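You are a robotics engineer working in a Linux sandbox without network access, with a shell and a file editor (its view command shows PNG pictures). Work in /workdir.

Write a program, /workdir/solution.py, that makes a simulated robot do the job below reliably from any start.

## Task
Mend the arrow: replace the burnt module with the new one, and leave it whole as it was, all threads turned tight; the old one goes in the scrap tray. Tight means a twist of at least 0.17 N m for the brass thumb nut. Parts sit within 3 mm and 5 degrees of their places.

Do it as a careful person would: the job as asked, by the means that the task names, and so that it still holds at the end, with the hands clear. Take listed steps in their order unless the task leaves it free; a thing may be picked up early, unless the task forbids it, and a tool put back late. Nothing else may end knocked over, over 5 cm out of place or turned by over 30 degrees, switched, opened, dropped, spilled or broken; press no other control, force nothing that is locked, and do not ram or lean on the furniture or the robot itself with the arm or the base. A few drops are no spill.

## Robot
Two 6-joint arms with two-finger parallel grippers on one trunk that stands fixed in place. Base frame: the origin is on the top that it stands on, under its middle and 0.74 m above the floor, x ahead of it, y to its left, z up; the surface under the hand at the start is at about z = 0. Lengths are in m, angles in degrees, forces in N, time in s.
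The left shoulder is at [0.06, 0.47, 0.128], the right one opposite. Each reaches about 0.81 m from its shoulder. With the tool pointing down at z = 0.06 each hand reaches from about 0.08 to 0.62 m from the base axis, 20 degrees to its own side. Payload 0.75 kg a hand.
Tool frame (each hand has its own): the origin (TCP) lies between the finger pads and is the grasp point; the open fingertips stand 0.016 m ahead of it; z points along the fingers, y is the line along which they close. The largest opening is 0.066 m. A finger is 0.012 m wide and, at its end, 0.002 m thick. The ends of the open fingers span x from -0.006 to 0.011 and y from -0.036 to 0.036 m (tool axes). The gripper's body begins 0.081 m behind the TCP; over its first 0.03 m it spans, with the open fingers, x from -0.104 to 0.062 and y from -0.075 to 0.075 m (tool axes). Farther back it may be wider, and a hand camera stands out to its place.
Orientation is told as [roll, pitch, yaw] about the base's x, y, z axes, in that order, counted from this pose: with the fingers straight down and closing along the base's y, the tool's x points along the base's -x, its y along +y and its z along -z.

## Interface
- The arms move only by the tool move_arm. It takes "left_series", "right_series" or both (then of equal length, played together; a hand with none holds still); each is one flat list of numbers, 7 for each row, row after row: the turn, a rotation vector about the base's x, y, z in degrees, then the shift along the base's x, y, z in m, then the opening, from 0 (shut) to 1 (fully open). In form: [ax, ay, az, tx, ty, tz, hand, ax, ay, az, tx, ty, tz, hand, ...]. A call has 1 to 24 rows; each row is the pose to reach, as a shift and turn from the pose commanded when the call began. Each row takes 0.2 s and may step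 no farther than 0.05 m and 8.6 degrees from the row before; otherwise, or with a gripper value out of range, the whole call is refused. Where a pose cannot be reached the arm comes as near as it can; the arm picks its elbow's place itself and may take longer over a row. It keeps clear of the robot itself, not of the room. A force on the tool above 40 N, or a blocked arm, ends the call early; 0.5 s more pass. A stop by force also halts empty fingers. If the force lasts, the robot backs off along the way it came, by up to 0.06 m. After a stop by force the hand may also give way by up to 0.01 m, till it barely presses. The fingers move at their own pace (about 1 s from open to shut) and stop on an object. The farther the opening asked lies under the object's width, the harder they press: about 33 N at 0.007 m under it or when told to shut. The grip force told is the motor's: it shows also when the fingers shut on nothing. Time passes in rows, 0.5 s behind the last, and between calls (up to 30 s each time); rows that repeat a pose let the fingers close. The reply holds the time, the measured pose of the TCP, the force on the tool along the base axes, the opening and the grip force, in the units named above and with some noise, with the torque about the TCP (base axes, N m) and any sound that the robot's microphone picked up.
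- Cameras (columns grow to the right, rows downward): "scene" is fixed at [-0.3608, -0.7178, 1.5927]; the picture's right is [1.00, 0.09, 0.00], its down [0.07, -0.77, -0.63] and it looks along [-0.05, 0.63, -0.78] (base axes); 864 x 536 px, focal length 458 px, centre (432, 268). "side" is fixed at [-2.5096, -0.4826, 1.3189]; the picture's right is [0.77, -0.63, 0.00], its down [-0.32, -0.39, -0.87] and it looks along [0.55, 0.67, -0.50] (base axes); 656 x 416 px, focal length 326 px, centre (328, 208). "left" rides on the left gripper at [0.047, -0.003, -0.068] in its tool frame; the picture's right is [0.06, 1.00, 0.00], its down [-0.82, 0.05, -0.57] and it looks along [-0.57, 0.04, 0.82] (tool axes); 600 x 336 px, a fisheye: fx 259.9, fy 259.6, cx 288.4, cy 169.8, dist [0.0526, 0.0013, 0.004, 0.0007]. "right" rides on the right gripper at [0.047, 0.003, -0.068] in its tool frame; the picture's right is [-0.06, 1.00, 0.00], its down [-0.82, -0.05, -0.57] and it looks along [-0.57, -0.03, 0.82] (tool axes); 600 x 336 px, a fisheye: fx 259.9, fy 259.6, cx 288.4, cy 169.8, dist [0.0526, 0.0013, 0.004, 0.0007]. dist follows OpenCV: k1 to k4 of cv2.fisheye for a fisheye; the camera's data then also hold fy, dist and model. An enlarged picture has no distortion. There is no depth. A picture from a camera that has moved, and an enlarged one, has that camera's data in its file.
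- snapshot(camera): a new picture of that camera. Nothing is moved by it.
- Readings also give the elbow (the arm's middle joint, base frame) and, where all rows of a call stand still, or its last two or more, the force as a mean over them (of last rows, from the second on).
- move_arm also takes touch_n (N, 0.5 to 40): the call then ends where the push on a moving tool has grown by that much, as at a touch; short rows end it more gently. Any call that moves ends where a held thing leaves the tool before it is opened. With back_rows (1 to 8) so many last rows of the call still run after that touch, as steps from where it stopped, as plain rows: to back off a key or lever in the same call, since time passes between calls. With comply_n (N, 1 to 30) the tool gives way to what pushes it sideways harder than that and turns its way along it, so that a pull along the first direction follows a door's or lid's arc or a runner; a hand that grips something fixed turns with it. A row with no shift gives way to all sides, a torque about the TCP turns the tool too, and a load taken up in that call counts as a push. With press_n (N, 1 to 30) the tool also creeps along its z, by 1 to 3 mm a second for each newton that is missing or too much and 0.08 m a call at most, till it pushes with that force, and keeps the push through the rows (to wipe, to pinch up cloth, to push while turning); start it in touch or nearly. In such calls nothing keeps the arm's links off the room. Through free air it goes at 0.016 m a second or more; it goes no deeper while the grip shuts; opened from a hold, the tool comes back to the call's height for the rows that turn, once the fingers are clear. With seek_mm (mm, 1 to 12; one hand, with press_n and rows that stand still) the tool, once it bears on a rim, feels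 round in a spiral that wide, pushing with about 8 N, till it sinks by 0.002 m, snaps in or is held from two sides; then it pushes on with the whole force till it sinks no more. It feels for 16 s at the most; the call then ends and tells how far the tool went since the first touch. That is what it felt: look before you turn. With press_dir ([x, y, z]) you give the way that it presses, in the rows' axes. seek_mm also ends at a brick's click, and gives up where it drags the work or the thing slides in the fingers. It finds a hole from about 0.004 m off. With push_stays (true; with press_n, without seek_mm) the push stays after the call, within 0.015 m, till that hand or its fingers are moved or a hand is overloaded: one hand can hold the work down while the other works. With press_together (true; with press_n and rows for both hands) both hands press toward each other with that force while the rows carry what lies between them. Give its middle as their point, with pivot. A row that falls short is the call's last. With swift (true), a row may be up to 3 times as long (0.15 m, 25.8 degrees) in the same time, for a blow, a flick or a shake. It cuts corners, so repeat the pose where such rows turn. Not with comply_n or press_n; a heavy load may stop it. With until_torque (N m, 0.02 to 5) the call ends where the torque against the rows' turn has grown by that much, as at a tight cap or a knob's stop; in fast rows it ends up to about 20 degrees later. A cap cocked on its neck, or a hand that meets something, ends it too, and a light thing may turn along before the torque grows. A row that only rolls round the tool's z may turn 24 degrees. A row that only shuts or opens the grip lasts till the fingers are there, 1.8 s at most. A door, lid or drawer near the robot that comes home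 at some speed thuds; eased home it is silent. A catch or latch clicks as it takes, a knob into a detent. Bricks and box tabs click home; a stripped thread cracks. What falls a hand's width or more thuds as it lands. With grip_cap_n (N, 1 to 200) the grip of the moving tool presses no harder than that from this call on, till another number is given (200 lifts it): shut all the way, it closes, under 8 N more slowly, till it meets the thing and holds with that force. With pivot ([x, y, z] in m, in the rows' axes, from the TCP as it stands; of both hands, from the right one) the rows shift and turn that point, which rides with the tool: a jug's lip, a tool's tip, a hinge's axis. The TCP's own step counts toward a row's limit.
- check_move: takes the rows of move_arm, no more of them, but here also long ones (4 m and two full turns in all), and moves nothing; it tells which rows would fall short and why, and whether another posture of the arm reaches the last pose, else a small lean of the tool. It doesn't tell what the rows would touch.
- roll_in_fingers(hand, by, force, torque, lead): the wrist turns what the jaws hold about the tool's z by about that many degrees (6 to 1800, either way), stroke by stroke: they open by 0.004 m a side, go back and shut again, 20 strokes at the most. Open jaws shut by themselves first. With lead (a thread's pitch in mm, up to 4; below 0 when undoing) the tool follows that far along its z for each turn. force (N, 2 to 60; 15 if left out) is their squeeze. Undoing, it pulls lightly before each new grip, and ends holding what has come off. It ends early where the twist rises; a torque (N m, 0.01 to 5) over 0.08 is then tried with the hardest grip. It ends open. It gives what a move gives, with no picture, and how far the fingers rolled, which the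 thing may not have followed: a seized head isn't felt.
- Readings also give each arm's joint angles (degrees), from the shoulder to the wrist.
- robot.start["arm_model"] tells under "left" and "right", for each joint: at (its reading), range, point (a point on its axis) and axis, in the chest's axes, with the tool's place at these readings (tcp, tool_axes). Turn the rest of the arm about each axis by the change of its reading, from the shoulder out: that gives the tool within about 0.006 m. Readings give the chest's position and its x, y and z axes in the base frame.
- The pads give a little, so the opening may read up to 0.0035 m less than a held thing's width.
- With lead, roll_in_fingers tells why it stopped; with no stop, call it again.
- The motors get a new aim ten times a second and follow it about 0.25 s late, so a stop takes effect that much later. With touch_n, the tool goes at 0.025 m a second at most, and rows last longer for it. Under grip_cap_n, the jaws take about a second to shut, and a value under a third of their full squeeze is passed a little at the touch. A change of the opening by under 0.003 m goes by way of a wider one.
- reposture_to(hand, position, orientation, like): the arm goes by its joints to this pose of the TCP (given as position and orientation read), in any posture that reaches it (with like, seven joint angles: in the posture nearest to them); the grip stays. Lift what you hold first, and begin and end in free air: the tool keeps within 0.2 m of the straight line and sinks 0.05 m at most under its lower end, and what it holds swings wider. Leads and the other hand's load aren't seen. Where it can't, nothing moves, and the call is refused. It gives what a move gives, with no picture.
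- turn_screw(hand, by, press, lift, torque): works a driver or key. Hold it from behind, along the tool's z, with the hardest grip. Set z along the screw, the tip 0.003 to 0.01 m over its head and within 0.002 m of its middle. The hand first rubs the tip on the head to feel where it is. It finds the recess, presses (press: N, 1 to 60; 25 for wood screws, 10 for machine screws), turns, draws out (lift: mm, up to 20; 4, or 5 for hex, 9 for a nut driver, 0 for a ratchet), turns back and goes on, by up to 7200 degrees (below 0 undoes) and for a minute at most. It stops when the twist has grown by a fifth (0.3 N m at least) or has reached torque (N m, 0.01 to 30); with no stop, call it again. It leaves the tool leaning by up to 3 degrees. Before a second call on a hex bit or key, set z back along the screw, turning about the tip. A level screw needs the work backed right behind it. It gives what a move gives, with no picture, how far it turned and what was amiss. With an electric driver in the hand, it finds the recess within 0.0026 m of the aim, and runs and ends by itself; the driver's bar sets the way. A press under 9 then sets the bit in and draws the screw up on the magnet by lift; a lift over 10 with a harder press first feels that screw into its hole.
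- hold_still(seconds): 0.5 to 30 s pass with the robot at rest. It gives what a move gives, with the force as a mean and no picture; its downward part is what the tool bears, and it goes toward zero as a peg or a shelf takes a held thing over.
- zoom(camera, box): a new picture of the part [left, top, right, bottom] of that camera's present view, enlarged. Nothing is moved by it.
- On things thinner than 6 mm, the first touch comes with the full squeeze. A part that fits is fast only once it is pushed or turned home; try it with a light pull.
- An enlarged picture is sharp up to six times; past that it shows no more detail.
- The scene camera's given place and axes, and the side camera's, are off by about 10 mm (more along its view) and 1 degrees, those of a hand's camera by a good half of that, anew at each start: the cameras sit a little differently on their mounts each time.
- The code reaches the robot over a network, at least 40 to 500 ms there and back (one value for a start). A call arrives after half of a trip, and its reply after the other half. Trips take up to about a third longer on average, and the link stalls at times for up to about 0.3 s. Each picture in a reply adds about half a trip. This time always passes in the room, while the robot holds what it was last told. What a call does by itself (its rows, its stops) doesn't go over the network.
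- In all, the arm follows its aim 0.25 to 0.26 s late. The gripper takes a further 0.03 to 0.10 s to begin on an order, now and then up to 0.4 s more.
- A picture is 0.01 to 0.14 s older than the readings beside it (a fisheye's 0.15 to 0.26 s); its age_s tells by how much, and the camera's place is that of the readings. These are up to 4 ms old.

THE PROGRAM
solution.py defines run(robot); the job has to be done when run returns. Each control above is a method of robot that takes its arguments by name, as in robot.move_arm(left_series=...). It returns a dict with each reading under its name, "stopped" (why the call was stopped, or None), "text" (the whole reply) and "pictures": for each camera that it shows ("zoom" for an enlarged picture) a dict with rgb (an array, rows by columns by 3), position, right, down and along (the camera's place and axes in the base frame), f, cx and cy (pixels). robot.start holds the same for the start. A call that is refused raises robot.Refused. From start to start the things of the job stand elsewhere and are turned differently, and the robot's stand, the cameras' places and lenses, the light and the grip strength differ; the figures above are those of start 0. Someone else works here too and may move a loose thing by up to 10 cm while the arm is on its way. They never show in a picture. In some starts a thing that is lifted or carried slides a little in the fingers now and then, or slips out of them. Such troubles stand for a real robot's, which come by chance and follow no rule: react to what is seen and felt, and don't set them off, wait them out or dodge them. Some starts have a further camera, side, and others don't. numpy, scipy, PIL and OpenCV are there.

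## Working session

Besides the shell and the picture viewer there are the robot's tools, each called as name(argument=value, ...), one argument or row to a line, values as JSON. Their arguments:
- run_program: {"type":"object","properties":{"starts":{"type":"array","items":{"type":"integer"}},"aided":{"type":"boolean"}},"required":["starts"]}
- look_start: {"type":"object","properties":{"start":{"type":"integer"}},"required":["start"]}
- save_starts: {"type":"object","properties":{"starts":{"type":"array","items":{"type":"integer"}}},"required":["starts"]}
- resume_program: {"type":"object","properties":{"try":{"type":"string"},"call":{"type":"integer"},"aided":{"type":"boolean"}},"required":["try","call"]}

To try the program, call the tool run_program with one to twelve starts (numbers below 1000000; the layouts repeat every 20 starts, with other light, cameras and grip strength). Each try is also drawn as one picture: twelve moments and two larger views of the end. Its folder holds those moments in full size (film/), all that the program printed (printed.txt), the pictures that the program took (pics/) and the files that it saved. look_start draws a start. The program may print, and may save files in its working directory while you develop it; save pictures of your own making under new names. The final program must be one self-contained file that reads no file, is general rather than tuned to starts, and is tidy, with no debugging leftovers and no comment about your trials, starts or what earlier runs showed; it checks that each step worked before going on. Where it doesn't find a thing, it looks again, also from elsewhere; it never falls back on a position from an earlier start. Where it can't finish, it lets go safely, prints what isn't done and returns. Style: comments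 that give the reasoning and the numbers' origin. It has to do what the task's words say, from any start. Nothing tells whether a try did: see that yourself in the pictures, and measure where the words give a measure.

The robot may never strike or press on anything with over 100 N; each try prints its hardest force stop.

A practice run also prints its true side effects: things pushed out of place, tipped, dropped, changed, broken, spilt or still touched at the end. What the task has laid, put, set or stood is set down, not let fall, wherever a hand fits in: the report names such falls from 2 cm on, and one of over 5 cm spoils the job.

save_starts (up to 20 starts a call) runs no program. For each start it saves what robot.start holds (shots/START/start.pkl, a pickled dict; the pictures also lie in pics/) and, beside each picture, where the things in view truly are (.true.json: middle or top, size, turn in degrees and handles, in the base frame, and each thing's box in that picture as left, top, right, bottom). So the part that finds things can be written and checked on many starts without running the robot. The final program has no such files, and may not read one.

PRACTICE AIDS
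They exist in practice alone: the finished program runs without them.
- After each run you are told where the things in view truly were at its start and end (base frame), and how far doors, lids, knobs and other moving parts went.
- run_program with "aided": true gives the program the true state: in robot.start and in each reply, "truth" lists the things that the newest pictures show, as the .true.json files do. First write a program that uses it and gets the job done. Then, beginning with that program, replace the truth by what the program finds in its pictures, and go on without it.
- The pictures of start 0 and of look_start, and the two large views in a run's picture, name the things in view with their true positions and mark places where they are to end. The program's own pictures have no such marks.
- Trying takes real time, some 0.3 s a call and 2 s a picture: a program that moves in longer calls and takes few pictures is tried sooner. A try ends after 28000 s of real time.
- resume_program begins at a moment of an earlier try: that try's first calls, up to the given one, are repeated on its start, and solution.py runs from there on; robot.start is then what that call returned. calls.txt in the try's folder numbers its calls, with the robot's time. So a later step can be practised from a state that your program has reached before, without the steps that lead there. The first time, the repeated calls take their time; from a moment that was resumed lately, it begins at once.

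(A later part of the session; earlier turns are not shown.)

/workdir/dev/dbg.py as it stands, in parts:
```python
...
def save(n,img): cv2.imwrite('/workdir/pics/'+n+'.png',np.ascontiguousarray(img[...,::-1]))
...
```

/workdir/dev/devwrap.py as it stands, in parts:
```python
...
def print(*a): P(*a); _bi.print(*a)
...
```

run_program(
  starts=[1001,1004,1007,1008,1010,1014,1015,1019,1022,1025,1037,1040],
)

```text
start 1001: the program ran to its end; ended at 995 s after 461 calls; force stops 0; side effects: none; picture: runs/059_start1001/film.png
truly, at the start (base frame, m): arrow sign board middle [0.234, 0.135, 0.024], turned -127.0 degrees; grey hood middle [0.188, 0.075, 0.026], turned -127.0 degrees; new module middle [0.175, -0.145, 0.01], turned -141.0 degrees; brass thumb nut middle [0.168, 0.09, 0.047], turned -127.0 degrees; scrap tray top [0.345, -0.115, 0.004], turned -90.0 degrees; arrow sign leaflet middle [0.517, 0.038, 0.133], turned -89.0 degrees; scrap tray middle [0.345, -0.115, 0.012], turned -90.0 degrees; yellow neon reel middle [0.545, 0.405, 0.018], turned -138.0 degrees; blue neon vee middle [0.295, -0.315, 0.008], turned -86.0 degrees; long blue neon stroke middle [0.195, -0.315, 0.008], turned -93.0 degrees; orange neon curl middle [0.392, -0.34, 0.008], turned -98.0 degrees
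truly, at the end (base frame, m): arrow sign board middle [0.232, 0.138, 0.024], turned -130.0 degrees; grey hood middle [0.184, 0.08, 0.026], turned -130.0 degrees; new module middle [0.195, 0.071, 0.022], turned -130.0 degrees; brass thumb nut middle [0.164, 0.097, 0.047], turned -177.0 degrees; burnt module middle [0.347, -0.114, 0.014], turned -128.0 degrees; scrap tray top [0.345, -0.115, 0.004], turned -90.0 degrees; marked clear plate middle [0.27, -0.53, 0.005], turned -90.0 degrees; blue neon vee middle [0.295, -0.315, 0.008], turned -86.0 degrees; long blue neon stroke middle [0.195, -0.315, 0.008], turned -93.0 degrees; orange neon curl middle [0.392, -0.34, 0.008], turned -98.0 degrees; orange neon arc middle [0.225, 0.714, 0.008], turned -180.0 degrees; cocktail sign leaflet middle [0.569, -0.53, 0.133], turned -90.0 degrees; yellow neon reel middle [0.545, 0.405, 0.018], turned -138.0 degrees; scrap tray middle [0.345, -0.115, 0.012], turned -90.0 degrees; orange neon reel middle [0.575, 0.69, 0.018], turned -138.0 degrees
The arrow is mended.

start 1004: the program ran to its end; ended at 1021 s after 504 calls; force stops 0; side effects: none; picture: runs/059_start1004/film.png
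truly, at the start (base frame, m): arrow sign board middle [0.189, 0.158, 0.024], turned -87.0 degrees; grey hood middle [0.193, 0.083, 0.026], turned -87.0 degrees; new module middle [0.2, -0.138, 0.01], turned -10.0 degrees; brass thumb nut middle [0.168, 0.082, 0.047], turned -87.0 degrees; scrap tray top [0.302, -0.1, 0.004], turned 24.0 degrees; scrap tray middle [0.302, -0.1, 0.012], turned 24.0 degrees; arrow sign leaflet middle [0.579, 0.041, 0.133], turned -83.0 degrees; blue neon vee middle [0.345, -0.265, 0.008], turned -86.0 degrees; long blue neon stroke middle [0.245, -0.265, 0.008], turned -93.0 degrees; orange neon curl middle [0.442, -0.29, 0.008], turned -98.0 degrees
truly, at the end (base frame, m): arrow sign board middle [0.187, 0.154, 0.024], turned -87.0 degrees; grey hood middle [0.19, 0.08, 0.026], turned -87.0 degrees; new module middle [0.205, 0.08, 0.022], turned -88.0 degrees; brass thumb nut middle [0.165, 0.078, 0.047], turned -141.0 degrees; burnt module middle [0.301, -0.101, 0.014], turned 34.0 degrees; scrap tray top [0.302, -0.1, 0.004], turned 24.0 degrees; marked clear plate middle [0.32, -0.48, 0.005], turned -90.0 degrees; long blue neon stroke middle [0.245, -0.265, 0.008], turned -93.0 degrees; blue neon vee middle [0.345, -0.265, 0.008], turned -86.0 degrees; gel glue bottle middle [0.435, -0.675, 0.061], turned -90.0 degrees; orange neon curl middle [0.442, -0.29, 0.008], turned -98.0 degrees; cocktail sign leaflet middle [0.619, -0.48, 0.133], turned -90.0 degrees; orange neon arc middle [0.275, 0.765, 0.008], turned -180.0 degrees; yellow neon reel middle [0.595, 0.455, 0.018], turned -138.0 degrees; scrap tray middle [0.302, -0.1, 0.012], turned 24.0 degrees
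The arrow is mended.

start 1007: the program ran to its end; ended at 898 s after 512 calls; force stops 0; side effects: none; picture: runs/059_start1007/film.png
truly, at the start (base frame, m): arrow sign board middle [0.219, 0.109, 0.024], turned -87.0 degrees; grey hood middle [0.224, 0.034, 0.026], turned -87.0 degrees; new module middle [0.241, -0.153, 0.01], turned -173.0 degrees; brass thumb nut middle [0.199, 0.033, 0.047], turned -87.0 degrees; scrap tray top [0.399, 0.165, 0.004], turned 128.0 degrees; arrow sign leaflet middle [0.611, 0.031, 0.133], turned -93.0 degrees; scrap tray middle [0.399, 0.165, 0.012], turned 128.0 degrees; blue neon vee middle [0.344, -0.315, 0.008], turned -86.0 degrees; long blue neon stroke middle [0.245, -0.315, 0.008], turned -93.0 degrees; orange neon curl middle [0.441, -0.34, 0.008], turned -98.0 degrees
truly, at the end (base frame, m): arrow sign board middle [0.212, 0.114, 0.024], turned -89.0 degrees; grey hood middle [0.213, 0.039, 0.026], turned -89.0 degrees; new module middle [0.228, 0.039, 0.022], turned -89.0 degrees; brass thumb nut middle [0.188, 0.039, 0.047], turned -160.0 degrees; burnt module middle [0.401, 0.165, 0.014], turned 133.0 degrees; scrap tray top [0.399, 0.165, 0.004], turned 128.0 degrees; marked clear plate middle [0.32, -0.53, 0.005], turned -90.0 degrees; long blue neon stroke middle [0.245, -0.315, 0.008], turned -93.0 degrees; blue neon vee middle [0.344, -0.315, 0.008], turned -86.0 degrees; orange neon curl middle [0.441, -0.34, 0.008], turned -98.0 degrees; orange neon arc middle [0.275, 0.714, 0.008], turned 180.0 degrees; gel glue bottle middle [0.435, -0.725, 0.061], turned -90.0 degrees; scrap tray middle [0.399, 0.165, 0.012], turned 128.0 degrees; cocktail sign leaflet middle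 [0.619, -0.53, 0.133], turned -90.0 degrees; yellow neon reel middle [0.595, 0.405, 0.018], turned -138.0 degrees; white neon leg middle [0.323, 0.83, 0.008], turned -93.0 degrees
Trying again: the thumb nut slipped out of the fingers.
The arrow is mended.

start 1008: the program ran to its end; ended at 1483 s after 669 calls; force stops 0; side effects: none; picture: runs/059_start1008/film.png
truly, at the start (base frame, m): arrow sign board middle [0.216, 0.065, 0.024], turned -38.0 degrees; grey hood middle [0.274, 0.019, 0.026], turned -38.0 degrees; new module middle [0.411, 0.089, 0.01], turned 62.0 degrees; brass thumb nut middle [0.259, -0.001, 0.047], turned -38.0 degrees; scrap tray top [0.308, -0.151, 0.004], turned -79.0 degrees; scrap tray middle [0.308, -0.151, 0.012], turned -79.0 degrees; arrow sign leaflet middle [0.579, 0.008, 0.133], turned -83.0 degrees; blue neon vee middle [0.345, -0.315, 0.008], turned -86.0 degrees; long blue neon stroke middle [0.245, -0.315, 0.008], turned -93.0 degrees; orange neon curl middle [0.442, -0.34, 0.008], turned -98.0 degrees; yellow neon reel middle [0.595, 0.405, 0.018], turned -138.0 degrees
truly, at the end (base frame, m): arrow sign board middle [0.214, 0.076, 0.024], turned -37.0 degrees; grey hood middle [0.274, 0.032, 0.026], turned -37.0 degrees; brass thumb nut middle [0.259, 0.011, 0.047], turned -70.0 degrees; burnt module middle [0.307, -0.152, 0.014], turned 4.0 degrees; scrap tray top [0.308, -0.151, 0.004], turned -79.0 degrees; marked clear plate middle [0.32, -0.53, 0.005], turned -90.0 degrees; long blue neon stroke middle [0.245, -0.315, 0.008], turned -93.0 degrees; blue neon vee middle [0.345, -0.315, 0.008], turned -86.0 degrees; orange neon curl middle [0.442, -0.34, 0.008], turned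 -98.0 degrees; orange neon arc middle [0.275, 0.715, 0.008], turned -180.0 degrees; gel glue bottle middle [0.435, -0.725, 0.061], turned -90.0 degrees; scrap tray middle [0.308, -0.151, 0.012], turned -79.0 degrees; yellow neon reel middle [0.595, 0.405, 0.018], turned -138.0 degrees; cocktail sign leaflet middle [0.619, -0.53, 0.133], turned -90.0 degrees; white neon leg middle [0.323, 0.83, 0.008], turned -93.0 degrees
Trying again: the thumb nut slipped out of the fingers.
Trying again: the hood has not gone all the way down.
Trying again: the hood has not gone all the way down.
The arrow is mended.

start 1010: the program ran to its end; ended at 876 s after 450 calls; force stops 0; side effects: none; picture: runs/059_start1010/film.png
truly, at the start (base frame, m): arrow sign board middle [0.176, 0.138, 0.024], turned -68.0 degrees; grey hood middle [0.204, 0.068, 0.026], turned -68.0 degrees; new module middle [0.152, -0.118, 0.01], turned -10.0 degrees; brass thumb nut middle [0.181, 0.059, 0.047], turned -68.0 degrees; scrap tray top [0.295, -0.137, 0.004], turned 99.0 degrees; scrap tray middle [0.295, -0.137, 0.012], turned 99.0 degrees; arrow sign leaflet middle [0.554, 0.008, 0.133], turned -93.0 degrees; blue neon vee middle [0.295, -0.315, 0.008], turned -86.0 degrees; orange neon curl middle [0.392, -0.34, 0.008], turned -98.0 degrees; long blue neon stroke middle [0.195, -0.315, 0.008], turned -93.0 degrees; yellow neon reel middle [0.545, 0.405, 0.018], turned -138.0 degrees
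truly, at the end (base frame, m): arrow sign board middle [0.176, 0.139, 0.024], turned -70.0 degrees; grey hood middle [0.202, 0.069, 0.026], turned -69.0 degrees; brass thumb nut middle [0.178, 0.06, 0.047], turned -163.0 degrees; burnt module middle [0.294, -0.142, 0.014], turned 11.0 degrees; scrap tray top [0.295, -0.137, 0.004], turned 99.0 degrees; marked clear plate middle [0.27, -0.53, 0.005], turned -90.0 degrees; blue neon vee middle [0.295, -0.315, 0.008], turned -86.0 degrees; long blue neon stroke middle [0.195, -0.315, 0.008], turned -93.0 degrees; orange neon curl middle [0.392, -0.34, 0.008], turned -98.0 degrees; cocktail sign leaflet middle [0.569, -0.53, 0.133], turned -90.0 degrees; gel glue bottle middle [0.385, -0.725, 0.061], turned -90.0 degrees; orange neon arc middle [0.225, 0.714, 0.008], turned -180.0 degrees; yellow neon reel middle [0.545, 0.405, 0.018], turned -138.0 degrees; scrap tray middle [0.295, -0.137, 0.012], turned 99.0 degrees; white neon leg middle [0.273, 0.83, 0.008], turned -93.0 degrees; orange neon reel middle [0.575, 0.69, 0.018], turned -138.0 degrees
The arrow is mended.

start 1014: the program ran to its end; ended at 1091 s after 461 calls; force stops 0; side effects: none; picture: runs/059_start1014/film.png
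truly, at the start (base frame, m): arrow sign board middle [0.333, 0.153, 0.024], turned -86.0 degrees; grey hood middle [0.338, 0.078, 0.026], turned -86.0 degrees; new module middle [0.23, -0.021, 0.01], turned -80.0 degrees; brass thumb nut middle [0.313, 0.076, 0.047], turned -86.0 degrees; scrap tray top [0.301, -0.122, 0.004], turned 118.0 degrees; scrap tray middle [0.301, -0.122, 0.012], turned 118.0 degrees; arrow sign leaflet middle [0.538, 0.044, 0.133], turned -86.0 degrees; blue neon vee middle [0.294, -0.315, 0.008], turned -86.0 degrees; orange neon curl middle [0.391, -0.34, 0.008], turned -98.0 degrees; long blue neon stroke middle [0.195, -0.315, 0.008], turned -93.0 degrees; yellow neon reel middle [0.545, 0.405, 0.018], turned -138.0 degrees
truly, at the end (base frame, m): arrow sign board middle [0.323, 0.15, 0.024], turned -90.0 degrees; grey hood middle [0.324, 0.075, 0.026], turned -90.0 degrees; new module middle [0.338, 0.075, 0.022], turned -90.0 degrees; brass thumb nut middle [0.298, 0.075, 0.047], turned -175.0 degrees; burnt module middle [0.301, -0.125, 0.014], turned -6.0 degrees; scrap tray top [0.301, -0.122, 0.004], turned 118.0 degrees; marked clear plate middle [0.27, -0.53, 0.005], turned -90.0 degrees; blue neon vee middle [0.294, -0.315, 0.008], turned -86.0 degrees; long blue neon stroke middle [0.195, -0.315, 0.008], turned -93.0 degrees; orange neon curl middle [0.391, -0.34, 0.008], turned -98.0 degrees; gel glue bottle middle [0.385, -0.725, 0.061], turned -90.0 degrees; cocktail sign leaflet middle [0.569, -0.53, 0.133], turned -90.0 degrees; orange neon arc middle [0.225, 0.714, 0.008], turned 180.0 degrees; yellow neon reel middle [0.545, 0.405, 0.018], turned -138.0 degrees; scrap tray middle [0.301, -0.122, 0.012],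 turned 118.0 degrees; white neon leg middle [0.273, 0.83, 0.008], turned -93.0 degrees
Trying again: the thumb nut stands on the stud's end.
The arrow is mended.

start 1015: the program ran to its end; ended at 1173 s after 554 calls; force stops 0; side effects: none; picture: runs/059_start1015/film.png
truly, at the start (base frame, m): arrow sign board middle [0.153, 0.023, 0.024], turned -92.0 degrees; grey hood middle [0.151, -0.052, 0.026], turned -92.0 degrees; new module middle [0.369, 0.169, 0.01], turned -3.0 degrees; brass thumb nut middle [0.126, -0.052, 0.047], turned -92.0 degrees; scrap tray top [0.345, -0.115, 0.004], turned -90.0 degrees; scrap tray middle [0.345, -0.115, 0.012], turned -90.0 degrees; arrow sign leaflet middle [0.539, -0.041, 0.133], turned -89.0 degrees; blue neon vee middle [0.294, -0.315, 0.008], turned -86.0 degrees; orange neon curl middle [0.391, -0.34, 0.008], turned -98.0 degrees; long blue neon stroke middle [0.195, -0.315, 0.008], turned -93.0 degrees; cocktail sign leaflet middle [0.569, -0.53, 0.133], turned -90.0 degrees; marked clear plate middle [0.27, -0.53, 0.005], turned -90.0 degrees; yellow neon reel middle [0.545, 0.405, 0.018], turned -138.0 degrees
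truly, at the end (base frame, m): arrow sign board middle [0.144, 0.027, 0.024], turned -97.0 degrees; grey hood middle [0.136, -0.047, 0.026], turned -96.0 degrees; new module middle [0.151, -0.049, 0.022], turned -97.0 degrees; brass thumb nut middle [0.111, -0.044, 0.047], turned 151.0 degrees; burnt module middle [0.346, -0.107, 0.014], turned 28.0 degrees; scrap tray top [0.345, -0.115, 0.004], turned -90.0 degrees; marked clear plate middle [0.27, -0.53, 0.005], turned -90.0 degrees; blue neon vee middle [0.294, -0.315, 0.008], turned -86.0 degrees; long blue neon stroke middle [0.195, -0.315, 0.008], turned -93.0 degrees; orange neon curl middle [0.391, -0.34, 0.008], turned -98.0 degrees; gel glue bottle middle [0.385, -0.725, 0.061], turned -90.0 degrees; cocktail sign leaflet middle [0.569, -0.53, 0.133], turned -90.0 degrees; orange neon arc middle [0.225, 0.714, 0.008], turned 180.0 degrees; yellow neon reel middle [0.545, 0.405, 0.018], turned -138.0 degrees; scrap tray middle [0.345, -0.115, 0.012], turned -90.0 degrees
Trying again: the new module was moved.
The arrow is mended.

start 1019: the program ran to its end; ended at 914 s after 492 calls; force stops 0; side effects: none; picture: runs/059_start1019/film.png
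truly, at the start (base frame, m): arrow sign board middle [0.192, 0.071, 0.024], turned -106.0 degrees; grey hood middle [0.171, -0.001, 0.026], turned -106.0 degrees; new module middle [0.337, 0.062, 0.01], turned 46.0 degrees; brass thumb nut middle [0.147, 0.006, 0.047], turned -106.0 degrees; scrap tray top [0.395, -0.065, 0.004], turned -90.0 degrees; scrap tray middle [0.395, -0.065, 0.012], turned -90.0 degrees; long blue neon stroke middle [0.245, -0.265, 0.008], turned -93.0 degrees; arrow sign leaflet middle [0.586, 0.083, 0.133], turned -83.0 degrees; blue neon vee middle [0.344, -0.265, 0.008], turned -86.0 degrees; orange neon curl middle [0.441, -0.29, 0.008], turned -98.0 degrees
truly, at the end (base frame, m): arrow sign board middle [0.191, 0.072, 0.024], turned -107.0 degrees; grey hood middle [0.169, 0.0, 0.026], turned -107.0 degrees; new module middle [0.183, -0.004, 0.022], turned -107.0 degrees; brass thumb nut middle [0.145, 0.007, 0.047], turned 76.0 degrees; burnt module middle [0.395, -0.067, 0.014], turned -125.0 degrees; scrap tray top [0.395, -0.065, 0.004], turned -90.0 degrees; marked clear plate middle [0.32, -0.48, 0.005], turned -90.0 degrees; long blue neon stroke middle [0.245, -0.265, 0.008], turned -93.0 degrees; blue neon vee middle [0.344, -0.265, 0.008], turned -86.0 degrees; orange neon curl middle [0.441, -0.29, 0.008], turned -98.0 degrees; gel glue bottle middle [0.435, -0.675, 0.061], turned -90.0 degrees; cocktail sign leaflet middle [0.619, -0.48, 0.133], turned -90.0 degrees; orange neon arc middle [0.275, 0.764, 0.008], turned 180.0 degrees; yellow neon reel middle [0.595, 0.455, 0.018], turned -138.0 degrees
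The arrow is mended.

start 1022: the program ran to its end; ended at 863 s after 465 calls; force stops 0; side effects: none; picture: runs/059_start1022/film.png
truly, at the start (base frame, m): arrow sign board middle [0.275, 0.147, 0.024], turned -102.0 degrees; grey hood middle [0.259, 0.074, 0.026], turned -102.0 degrees; new module middle [0.257, -0.024, 0.01], turned -171.0 degrees; brass thumb nut middle [0.235, 0.079, 0.047], turned -102.0 degrees; scrap tray top [0.345, -0.115, 0.004], turned -90.0 degrees; scrap tray middle [0.345, -0.115, 0.012], turned -90.0 degrees; arrow sign leaflet middle [0.538, 0.051, 0.133], turned -96.0 degrees; blue neon vee middle [0.295, -0.315, 0.008], turned -86.0 degrees; orange neon curl middle [0.392, -0.34, 0.008], turned -98.0 degrees; long blue neon stroke middle [0.195, -0.315, 0.008], turned -93.0 degrees; yellow neon reel middle [0.545, 0.405, 0.018], turned -138.0 degrees
truly, at the end (base frame, m): arrow sign board middle [0.275, 0.153, 0.024], turned -105.0 degrees; grey hood middle [0.255, 0.081, 0.026], turned -106.0 degrees; new module middle [0.269, 0.077, 0.022], turned -105.0 degrees; brass thumb nut middle [0.231, 0.087, 0.047], turned 72.0 degrees; burnt module middle [0.346, -0.115, 0.014], turned 57.0 degrees; scrap tray top [0.345, -0.115, 0.004], turned -90.0 degrees; marked clear plate middle [0.27, -0.53, 0.005], turned -90.0 degrees; blue neon vee middle [0.295, -0.315, 0.008], turned -86.0 degrees; long blue neon stroke middle [0.195, -0.315, 0.008], turned -93.0 degrees; orange neon curl middle [0.392, -0.34, 0.008], turned -98.0 degrees; cocktail sign leaflet middle [0.569, -0.53, 0.133], turned -90.0 degrees; orange neon arc middle [0.225, 0.714, 0.008], turned -180.0 degrees; yellow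 neon reel middle [0.545, 0.405, 0.018], turned -138.0 degrees; scrap tray middle [0.345, -0.115, 0.012], turned -90.0 degrees
The arrow is mended.

start 1025: the program ran to its end; ended at 1474 s after 626 calls; force stops 0; side effects: none; picture: runs/059_start1025/film.png
truly, at the start (base frame, m): arrow sign board middle [0.232, 0.179, 0.024], turned -107.0 degrees; grey hood middle [0.21, 0.107, 0.026], turned -107.0 degrees; new module middle [0.264, 0.004, 0.01], turned -93.0 degrees; brass thumb nut middle [0.186, 0.114, 0.047], turned -107.0 degrees; scrap tray top [0.301, -0.12, 0.004], turned 154.0 degrees; scrap tray middle [0.301, -0.12, 0.012], turned 154.0 degrees; arrow sign leaflet middle [0.558, 0.015, 0.133], turned -92.0 degrees; blue neon vee middle [0.294, -0.315, 0.008], turned -86.0 degrees; orange neon curl middle [0.391, -0.34, 0.008], turned -98.0 degrees; long blue neon stroke middle [0.195, -0.315, 0.008], turned -93.0 degrees; yellow neon reel middle [0.545, 0.405, 0.018], turned -138.0 degrees
truly, at the end (base frame, m): arrow sign board middle [0.226, 0.188, 0.024], turned -111.0 degrees; grey hood middle [0.2, 0.118, 0.026], turned -111.0 degrees; new module middle [0.213, 0.113, 0.022], turned -111.0 degrees; brass thumb nut middle [0.176, 0.127, 0.047], turned -147.0 degrees; burnt module middle [0.31, -0.155, 0.027], turned -172.0 degrees; scrap tray top [0.311, -0.154, 0.004], turned 163.0 degrees; marked clear plate middle [0.27, -0.53, 0.005], turned -90.0 degrees; blue neon vee middle [0.294, -0.315, 0.008], turned -86.0 degrees; long blue neon stroke middle [0.195, -0.315, 0.008], turned -93.0 degrees; orange neon curl middle [0.391, -0.34, 0.008], turned -98.0 degrees; orange neon arc middle [0.225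, 0.714, 0.008], turned 180.0 degrees; gel glue bottle middle [0.385, -0.725, 0.061], turned -90.0 degrees; cocktail sign leaflet middle [0.569, -0.53, 0.133], turned -90.0 degrees; yellow neon reel middle [0.545, 0.405, 0.018], turned -138.0 degrees; scrap tray middle [0.311, -0.154, 0.012], turned 163.0 degrees; orange neon reel middle [0.575, 0.69, 0.018], turned -138.0 degrees
Trying again: the scrap tray was moved.
Trying again: the left hand has no clear way to [0.307, -0.15, 0.075].
Trying again: the burnt module was moved.
Trying again: the new module stands on the socket's rim.
Trying again: the hood has not gone all the way down.
The arrow is mended.

start 1037: the program ran to its end; ended at 885 s after 462 calls; force stops 0; side effects: none; picture: runs/059_start1037/film.png
truly, at the start (base frame, m): arrow sign board middle [0.382, 0.149, 0.024], turned -61.0 degrees; grey hood middle [0.418, 0.083, 0.026], turned -61.0 degrees; new module middle [0.162, 0.103, 0.01], turned 90.0 degrees; brass thumb nut middle [0.396, 0.071, 0.047], turned -61.0 degrees; scrap tray top [0.278, -0.088, 0.004], turned 125.0 degrees; scrap tray middle [0.278, -0.088, 0.012], turned 125.0 degrees; blue neon vee middle [0.345, -0.265, 0.008], turned -86.0 degrees; long blue neon stroke middle [0.245, -0.265, 0.008], turned -93.0 degrees; orange neon curl middle [0.442, -0.29, 0.008], turned -98.0 degrees; arrow sign leaflet middle [0.62, 0.114, 0.133], turned -91.0 degrees; yellow neon reel middle [0.595, 0.455, 0.018], turned -138.0 degrees; marked clear plate middle [0.32, -0.48, 0.005], turned -90.0 degrees
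truly, at the end (base frame, m): arrow sign board middle [0.379, 0.145, 0.024], turned -63.0 degrees; grey hood middle [0.414, 0.079, 0.026], turned -63.0 degrees; new module middle [0.427, 0.086, 0.022], turned -62.0 degrees; brass thumb nut middle [0.391, 0.067, 0.047], turned -88.0 degrees; burnt module middle [0.274, -0.084, 0.014], turned -42.0 degrees; scrap tray top [0.278, -0.088, 0.004], turned 125.0 degrees; marked clear plate middle [0.32, -0.48, 0.005], turned -90.0 degrees; long blue neon stroke middle [0.245, -0.265, 0.008], turned -93.0 degrees; blue neon vee middle [0.345, -0.265, 0.008], turned -86.0 degrees; gel glue bottle middle [0.435, -0.675, 0.061], turned -90.0 degrees; orange neon curl middle [0.442, -0.29, 0.008], turned -98.0 degrees; orange neon arc middle [0.275, 0.765, 0.008], turned -180.0 degrees; cocktail sign leaflet middle [0.619, -0.48, 0.133], turned -90.0 degrees; yellow neon reel middle [0.595, 0.455, 0.018], turned -138.0 degrees; scrap tray middle [0.278, -0.088, 0.012], turned 125.0 degrees
The arrow is mended.

start 1040: the program ran to its end; ended at 813 s after 433 calls; force stops 0; side effects: none; picture: runs/059_start1040/film.png
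truly, at the start (base frame, m): arrow sign board middle [0.179, 0.191, 0.024], turned -132.0 degrees; grey hood middle [0.129, 0.135, 0.026], turned -132.0 degrees; new module middle [0.17, -0.061, 0.01], turned 155.0 degrees; brass thumb nut middle [0.11, 0.152, 0.047], turned -132.0 degrees; scrap tray top [0.339, -0.049, 0.004], turned 135.0 degrees; cocktail sign leaflet middle [0.569, -0.53, 0.133], turned -90.0 degrees; orange neon curl middle [0.391, -0.34, 0.008], turned -98.0 degrees; marked clear plate middle [0.27, -0.53, 0.005], turned -90.0 degrees; blue neon vee middle [0.294, -0.315, 0.008], turned -86.0 degrees; gel glue bottle middle [0.385, -0.725, 0.061], turned -90.0 degrees; long blue neon stroke middle [0.195, -0.315, 0.008], turned -93.0 degrees; yellow neon reel middle [0.545, 0.405, 0.018], turned -138.0 degrees; orange neon arc middle [0.225, 0.714, 0.008], turned 180.0 degrees
truly, at the end (base frame, m): arrow sign board middle [0.173, 0.189, 0.024], turned -134.0 degrees; grey hood middle [0.121, 0.133, 0.026], turned -134.0 degrees; brass thumb nut middle [0.103, 0.151, 0.047], turned -165.0 degrees; burnt module middle [0.34, -0.051, 0.014], turned -91.0 degrees; scrap tray top [0.339, -0.049, 0.004], turned 135.0 degrees; marked clear plate middle [0.27, -0.53, 0.005], turned -90.0 degrees; blue neon vee middle [0.294, -0.315, 0.008], turned -86.0 degrees; long blue neon stroke middle [0.195, -0.315, 0.008], turned -93.0 degrees; orange neon curl middle [0.391, -0.34, 0.008], turned -98.0 degrees; orange neon arc middle [0.225, 0.714, 0.008], turned 180.0 degrees; gel glue bottle middle [0.385, -0.725, 0.061], turned -90.0 degrees; cocktail sign leaflet middle [0.569, -0.53, 0.133], turned -90.0 degrees; yellow neon reel middle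 [0.545, 0.405, 0.018], turned -138.0 degrees; white neon leg middle [0.273, 0.83, 0.008], turned -93.0 degrees; orange neon reel middle [0.575, 0.69, 0.018], turned -138.0 degrees
The arrow is mended.
```

View /workdir/runs/059_start1025/film.png

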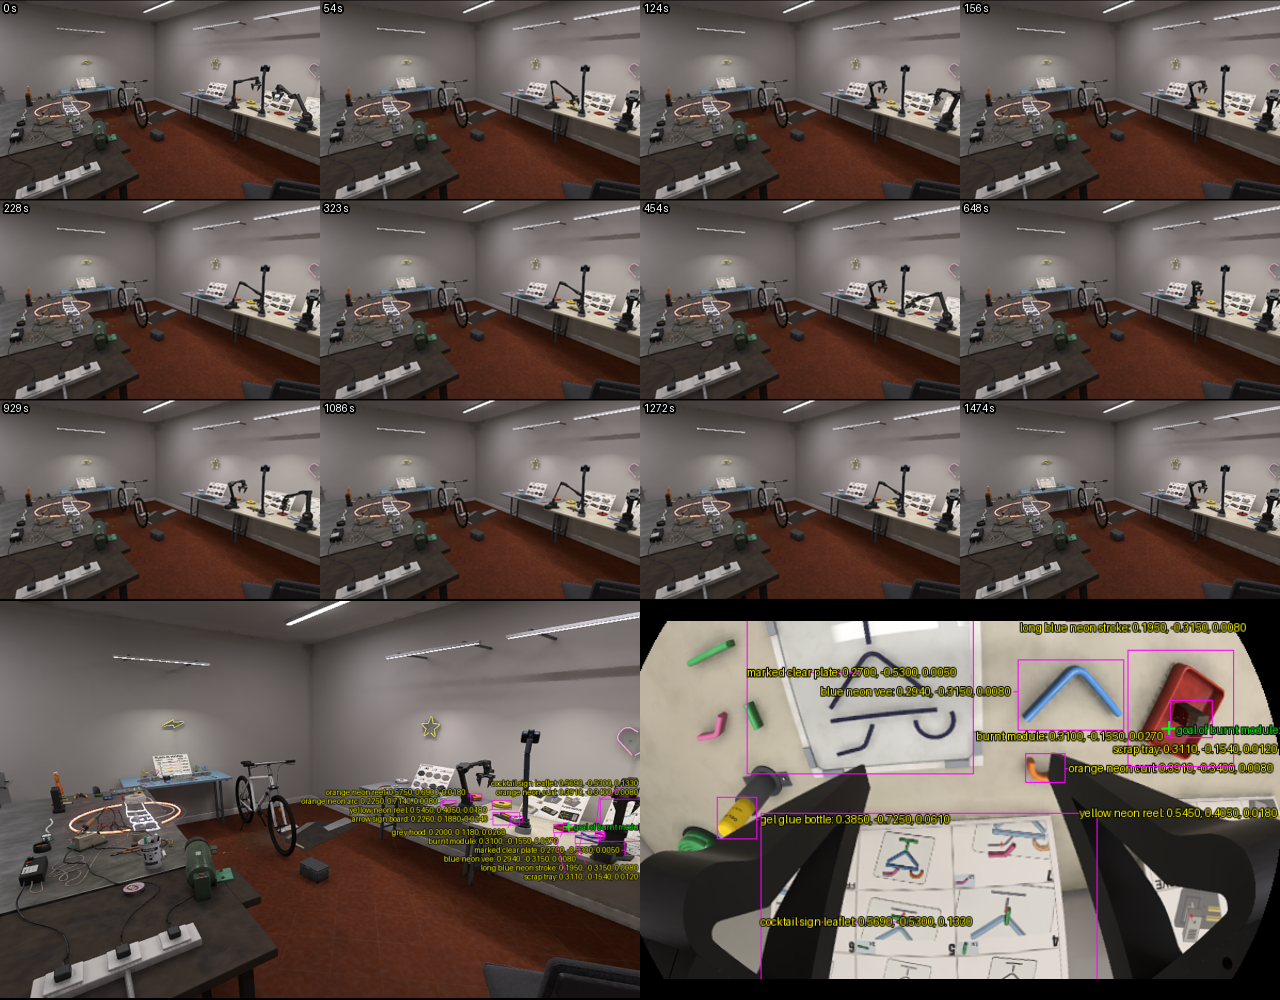

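```bash
cd /workdir/runs/059_start1025; ls; ls pics | wc -l; cat printed.txt; head -c 1500 calls.txt; echo; awk 'NR>=195 && NR<=380' calls.txt | cut -c1-150 | grep -v move_arm | head -80
```

```text
calls.txt
film
film.png
pics
printed.txt
solution.py
296
Trying again: the scrap tray was moved.
Trying again: the left hand has no clear way to [0.307, -0.15, 0.075].
Trying again: the burnt module was moved.
Trying again: the new module stands on the socket's rim.
Trying again: the hood has not gone all the way down.
The arrow is mended.
1 5.3 s move_arm
2 7.6 s move_arm
3 7.8 s snapshot
4 8.3 s zoom
5 14.1 s move_arm
6 14.4 s snapshot
7 18.2 s move_arm
8 18.5 s snapshot
9 26.9 s move_arm
10 29.1 s move_arm
11 29.4 s snapshot
12 36.7 s move_arm
13 38.3 s move_arm
14 38.5 s snapshot
15 46.0 s move_arm
16 48.4 s move_arm
17 48.7 s snapshot
18 53.8 s move_arm
19 54.1 s snapshot
20 58.8 s move_arm
21 62.7 s move_arm
22 62.9 s snapshot
23 63.4 s zoom
24 66.8 s move_arm
25 67.1 s snapshot
26 73.6 s move_arm
27 75.6 s move_arm
28 75.9 s snapshot
29 99.6 s move_arm
30 105.2 s move_arm
31 108.6 s move_arm
32 108.8 s snapshot
33 115.6 s move_arm
34 117.0 s move_arm
35 117.3 s snapshot
36 123.6 s move_arm
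37 123.8 s snapshot
38 126.6 s move_arm
39 126.8 s snapshot
40 131.9 s move_arm
41 138.0 s move_arm
42 139.0 s move_arm
43 139.2 s snapshot
44 141.8 s move_arm
45 142.1 s snapshot
46 144.8 s move_arm
47 145.1 s snapshot
48 147.7 s move_arm
49 148.0 s snapshot
50 155.8 s move_arm
51 160.0 s move_arm
52 160.2 s snapshot
53 171.8 s move_arm
54 176.8 s move_arm
55 177.1 s snapshot
56 177.9 s snapshot
57 180.9 s move_arm
58 181.1 s snapshot
59 187.7 s move_arm
60 190.7 s move_arm
61 190.9 s snapshot
62 193.1 s move_arm
63 193.4 s snapshot
64 196.6 s move_arm
65 196.8 s snapshot
66 198.4 s move_arm
67 199.6 s move_arm
68 201.0 s move_arm
69 201.2 s snapshot
70 203.0 s move_arm
71 204.2 s move_arm
72 205.3 s move_arm
73 206.5 s move_arm
74 208.9 s move_arm
75 210.5 s move_arm
76 213.6 s move_arm
77 215.1 s move_arm
78 218.7 s
201 474.1 s snapshot
205 478.8 s snapshot
207 482.1 s snapshot
217 497.1 s snapshot
225 526.6 s snapshot
230 546.2 s snapshot
232 578.2 s snapshot
241 594.5 s snapshot
244 603.0 s snapshot
247 616.4 s snapshot
250 628.7 s snapshot
253 641.2 s snapshot
255 648.7 s snapshot
258 658.7 s snapshot
260 666.9 s snapshot
263 682.4 s snapshot
265 694.2 s snapshot
268 708.6 s snapshot
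271 725.2 s snapshot
274 741.4 s snapshot
277 756.1 s snapshot
279 767.2 s snapshot
281 778.9 s snapshot
284 797.2 s snapshot
286 807.6 s snapshot
288 817.7 s snapshot
290 829.2 s snapshot
293 845.5 s snapshot
295 856.9 s snapshot
298 872.1 s snapshot
300 880.8 s snapshot
302 885.4 s snapshot
304 889.9 s snapshot
306 894.8 s snapshot
310 904.3 s snapshot
313 912.3 s snapshot
315 916.0 s snapshot
316 916.5 s snapshot
322 928.8 s snapshot
325 941.7 s snapshot
327 945.4 s snapshot
329 948.5 s snapshot
332 954.5 s snapshot
335 960.3 s snapshot
337 965.8 s snapshot
341 971.2 s snapshot
342 972.5 s snapshot
354 987.9 s snapshot
357 991.6 s snapshot
363 1001.8 s snapshot
367 1009.5 s snapshot
371 1014.7 s snapshot
372 1015.5 s snapshot
374 1018.1 s snapshot
377 1022.1 s snapshot
```

```bash
cd /workdir/runs/059_start1025; ls pics | grep png | sed -n 55,112p | tr '\n' ' '; sed -n 217,246p calls.txt | tr '\n' ';'
```

```text
240_left.png 242_left.png 252_left.png 261_left.png 267_right.png 270_left.png 279_left.png 282_left.png 286_left.png 289_left.png 292_left.png 295_left.png 298_left.png 300_left.png 303_left.png 306_left.png 309_left.png 312_left.png 316_left.png 319_left.png 321_left.png 324_left.png 327_left.png 329_left.png 331_left.png 334_left.png 337_left.png 339_left.png 342_right.png 345_right.png 347_right.png 349_right.png 351_right.png 355_right.png 358_right.png 360_right.png 361_right.png 368_right.png 371_left.png 373_left.png 375_left.png 378_left.png 381_left.png 383_left.png 387_left.png 388_left.png 401_left.png 404_left.png 410_left.png 414_left.png 418_left.png 419_left.png 421_left.png 424_left.png 432_left.png 434_left.png 436_left.png 438_left.png 217 497.1 s snapshot;218 498.8 s move_arm;219 501.2 s move_arm;220 507.1 s move_arm;221 513.6 s move_arm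;222 519.2 s move_arm;223 524.8 s move_arm;224 526.3 s move_arm;225 526.6 s snapshot;226 534.0 s move_arm;227 539.6 s move_arm;228 541.8 s move_arm;229 545.9 s move_arm;230 546.2 s snapshot;231 577.9 s move_arm;232 578.2 s snapshot;233 581.0 s move_arm;234 583.2 s move_arm;235 584.7 s move_arm;236 586.4 s move_arm;237 588.0 s move_arm;238 589.5 s move_arm;239 591.7 s move_arm;240 594.2 s move_arm;241 594.5 s snapshot;242 599.4 s move_arm;243 602.7 s move_arm;244 603.0 s snapshot;245 611.8 s move_arm;246 616.1 s move_arm;
```

```bash
cd /workdir/runs/059_start1025; python3 - <<'E'
from PIL import Image, ImageDraw
import glob,json
names="252_left 261_left 267_right 270_left 279_left 282_left 286_left 289_left 292_left 295_left 298_left 300_left 342_right 345_right 347_right 349_right 351_right 355_right 358_right 360_right 361_right 368_right".split()
import os
print(sorted(os.listdir('pics'))[100:140])
W,H=450,252
im=Image.new('RGB',(W*4,H*6))
for i,n in enumerate(names):
    a=Image.open(f'pics/{n}.png').convert('RGB').resize((W,H))
    ImageDraw.Draw(a).text((5,5),n,fill=(255,255,0))
    im.paste(a,(W*(i%4),H*(i//4)))
im.save('/workdir/pics/m1025.png')
E
```

```text
['221_left.json', '221_left.png', '225_right.json', '225_right.png', '228_right.json', '228_right.png', '235_left.json', '235_left.png', '240_left.json', '240_left.png', '242_left.json', '242_left.png', '252_left.json', '252_left.png', '261_left.json', '261_left.png', '267_right.json', '267_right.png', '270_left.json', '270_left.png', '279_left.json', '279_left.png', '282_left.json', '282_left.png', '286_left.json', '286_left.png', '289_left.json', '289_left.png', '292_left.json', '292_left.png', '295_left.json', '295_left.png', '298_left.json', '298_left.png', '300_left.json', '300_left.png', '303_left.json',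 '303_left.png', '306_left.json', '306_left.png']
```

View /workdir/pics/m1025.png

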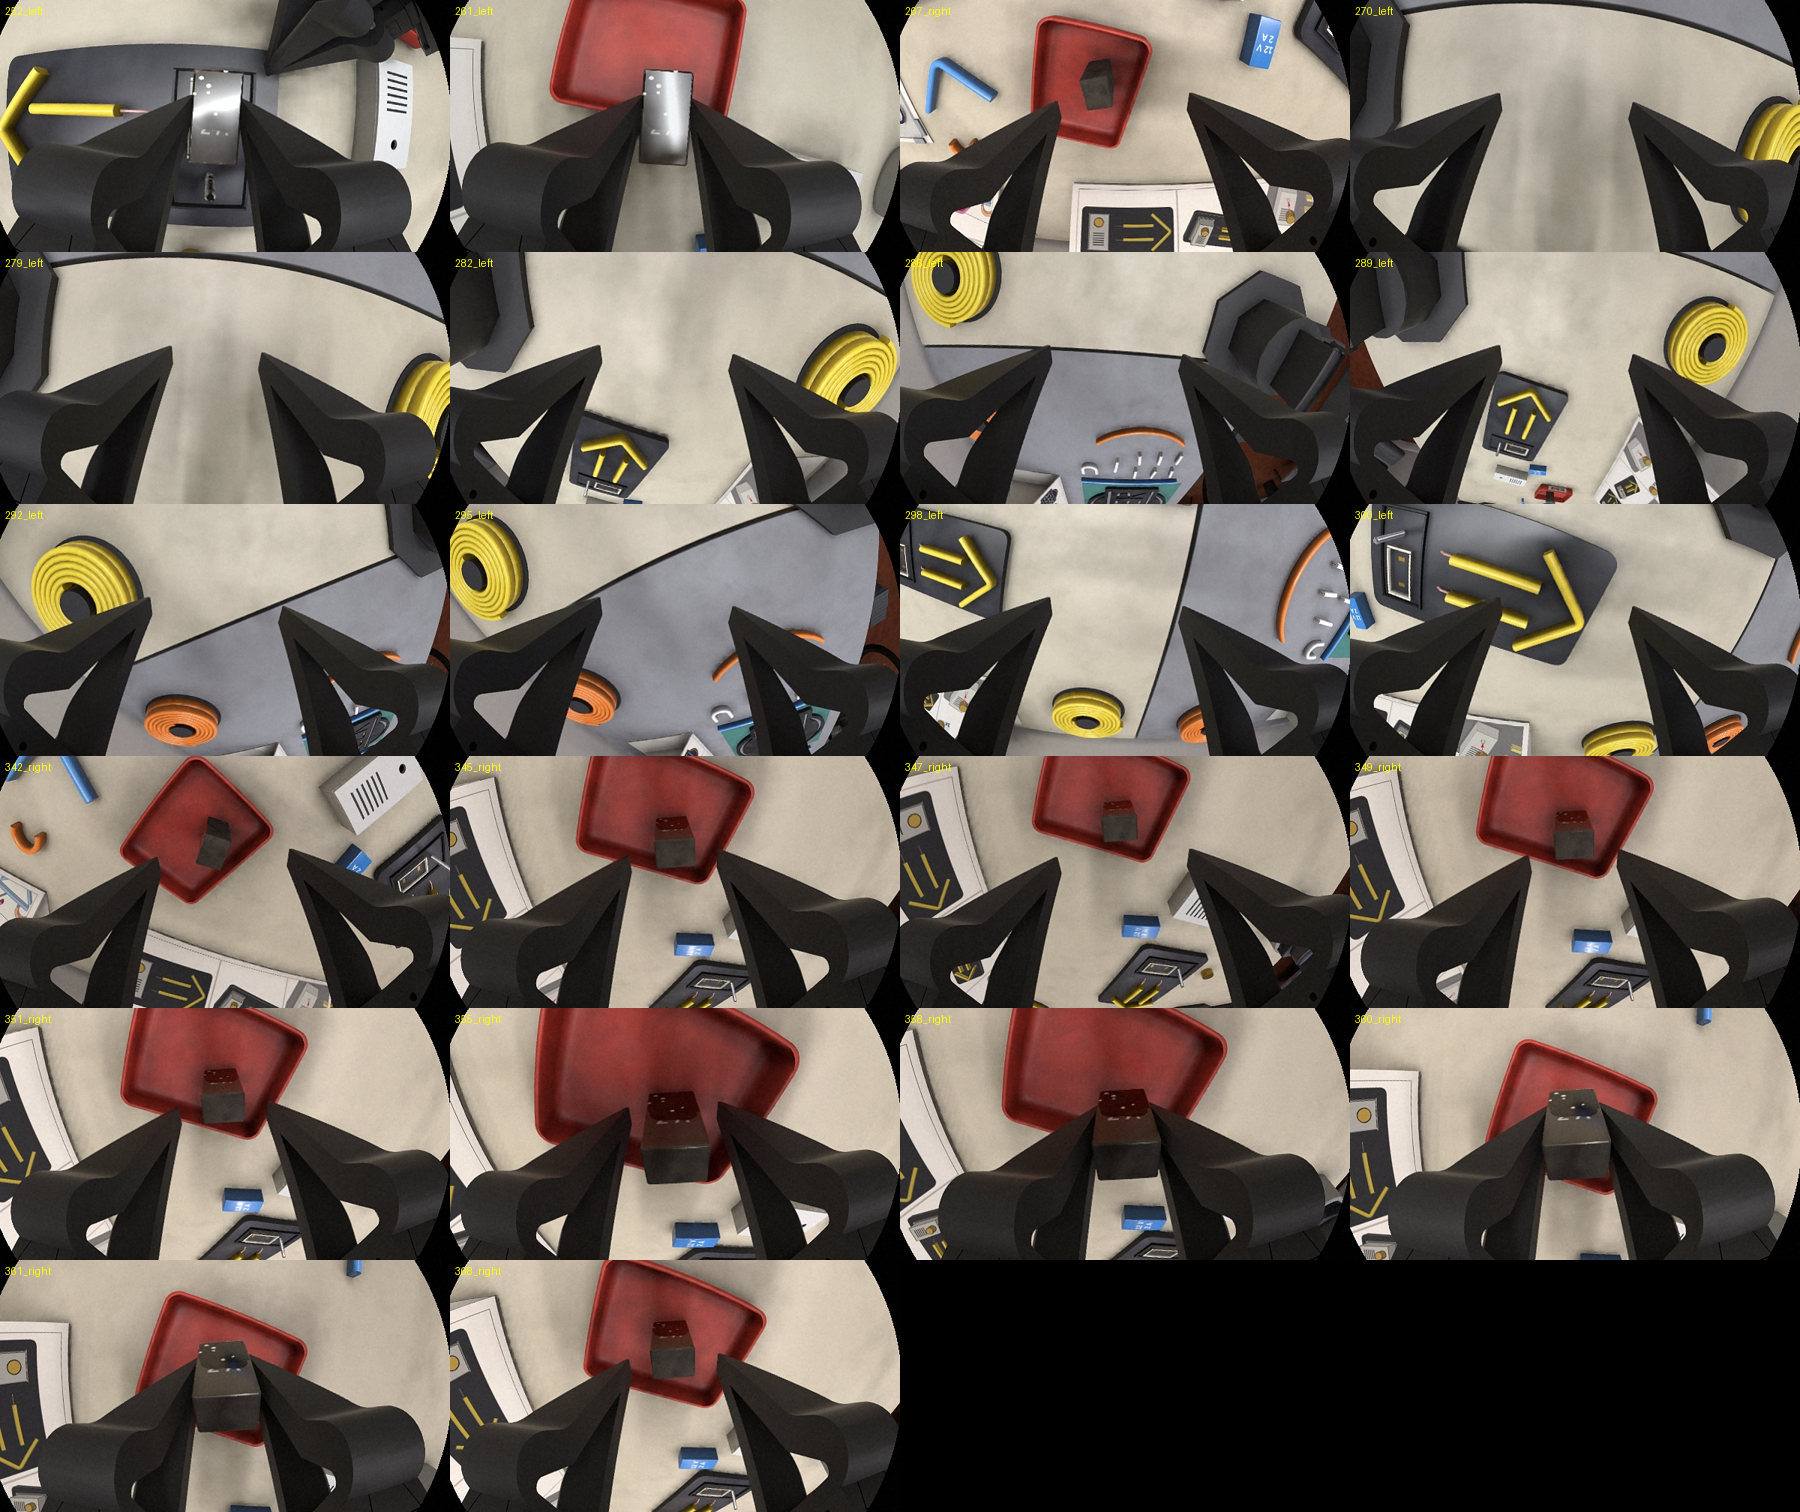

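```bash
cd /workdir/runs; for f in 04[5-9]*/printed.txt 05*/printed.txt; do grep -ah "Trying again" $f | sed "s/.*Trying again: //; s/\[[^]]*\]//; s/[0-9]\+/N/g" | sed "s|$| $(dirname $f)|"; done | awk '{k=$0; sub(/ [^ ]*$/,"",k); c[k]++; l[k]=l[k]" "$NF} END{for(k in c) print c[k], k, substr(l[k],1,200)}' | sort -rn; grep -al "tray was moved\|sign was moved" */printed.txt
```

```text
19 the thumb nut stands on the stud's end.  045_start408 046_start516 046_start517 046_start518 046_start521 047_start521 047_start554 051_start514 051_start514 051_start514 052_start540 057_start825 057_start825 057_start825 057_start825 057_
15 the thumb nut slipped out of the fingers.  045_start407 045_start407 046_start521 048_start614 053_start715 053_start715 055_start715 055_start715 056_start715 056_start715 056_start715 056_start715 058_start902 059_start1007 059_start1008
14 the hood has not gone all the way down.  045_start401 045_start401 045_start404 045_start408 047_start554 053_start712 053_start713 053_start713 057_start826 058_start909 058_start909 059_start1008 059_start1008 059_start1025
13 the thumb nut does not show on the stud.  045_start409 048_start602 048_start602 048_start602 053_start717 053_start717 053_start717 053_start717 053_start717 053_start717 053_start717 053_start717 053_start717
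12 the thumb nut was moved.  048_start602 048_start602 048_start602 048_start602 048_start602 053_start715 053_start715 053_start715 053_start715 053_start715 053_start715 053_start715
8 the new module stands on the socket's rim.  045_start409 046_start514 046_start514 048_start605 048_start614 053_start703 058_start903 059_start1025
5 the hood was moved.  045_start409 046_start512 047_start520 048_start604 058_start909
5 the burnt module was moved.  045_start406 057_start837 057_start837 057_start837 059_start1025
4 the new module was moved.  046_start516 057_start820 058_start918 059_start1015
3 the left camera does not show the sign clearly.  046_start520 046_start520 046_start520
2 the thumb nut and its seat do not show as they did.  051_start514 052_start540
2 the new module and its seat do not show as they did.  045_start400 045_start400
1 the thumb nut binds before it is down.  048_start602
1 the scrap tray was moved.  059_start1025
1 the new module slipped out of the fingers.  045_start401
1 the left hand has no clear way to .  059_start1025
1 the left hand does not reach .  048_start608
1 stopped in row N (left hand): the held thing left the tool; the commanded pose is now the measured one.  045_start401
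059_start1025/printed.txt
```

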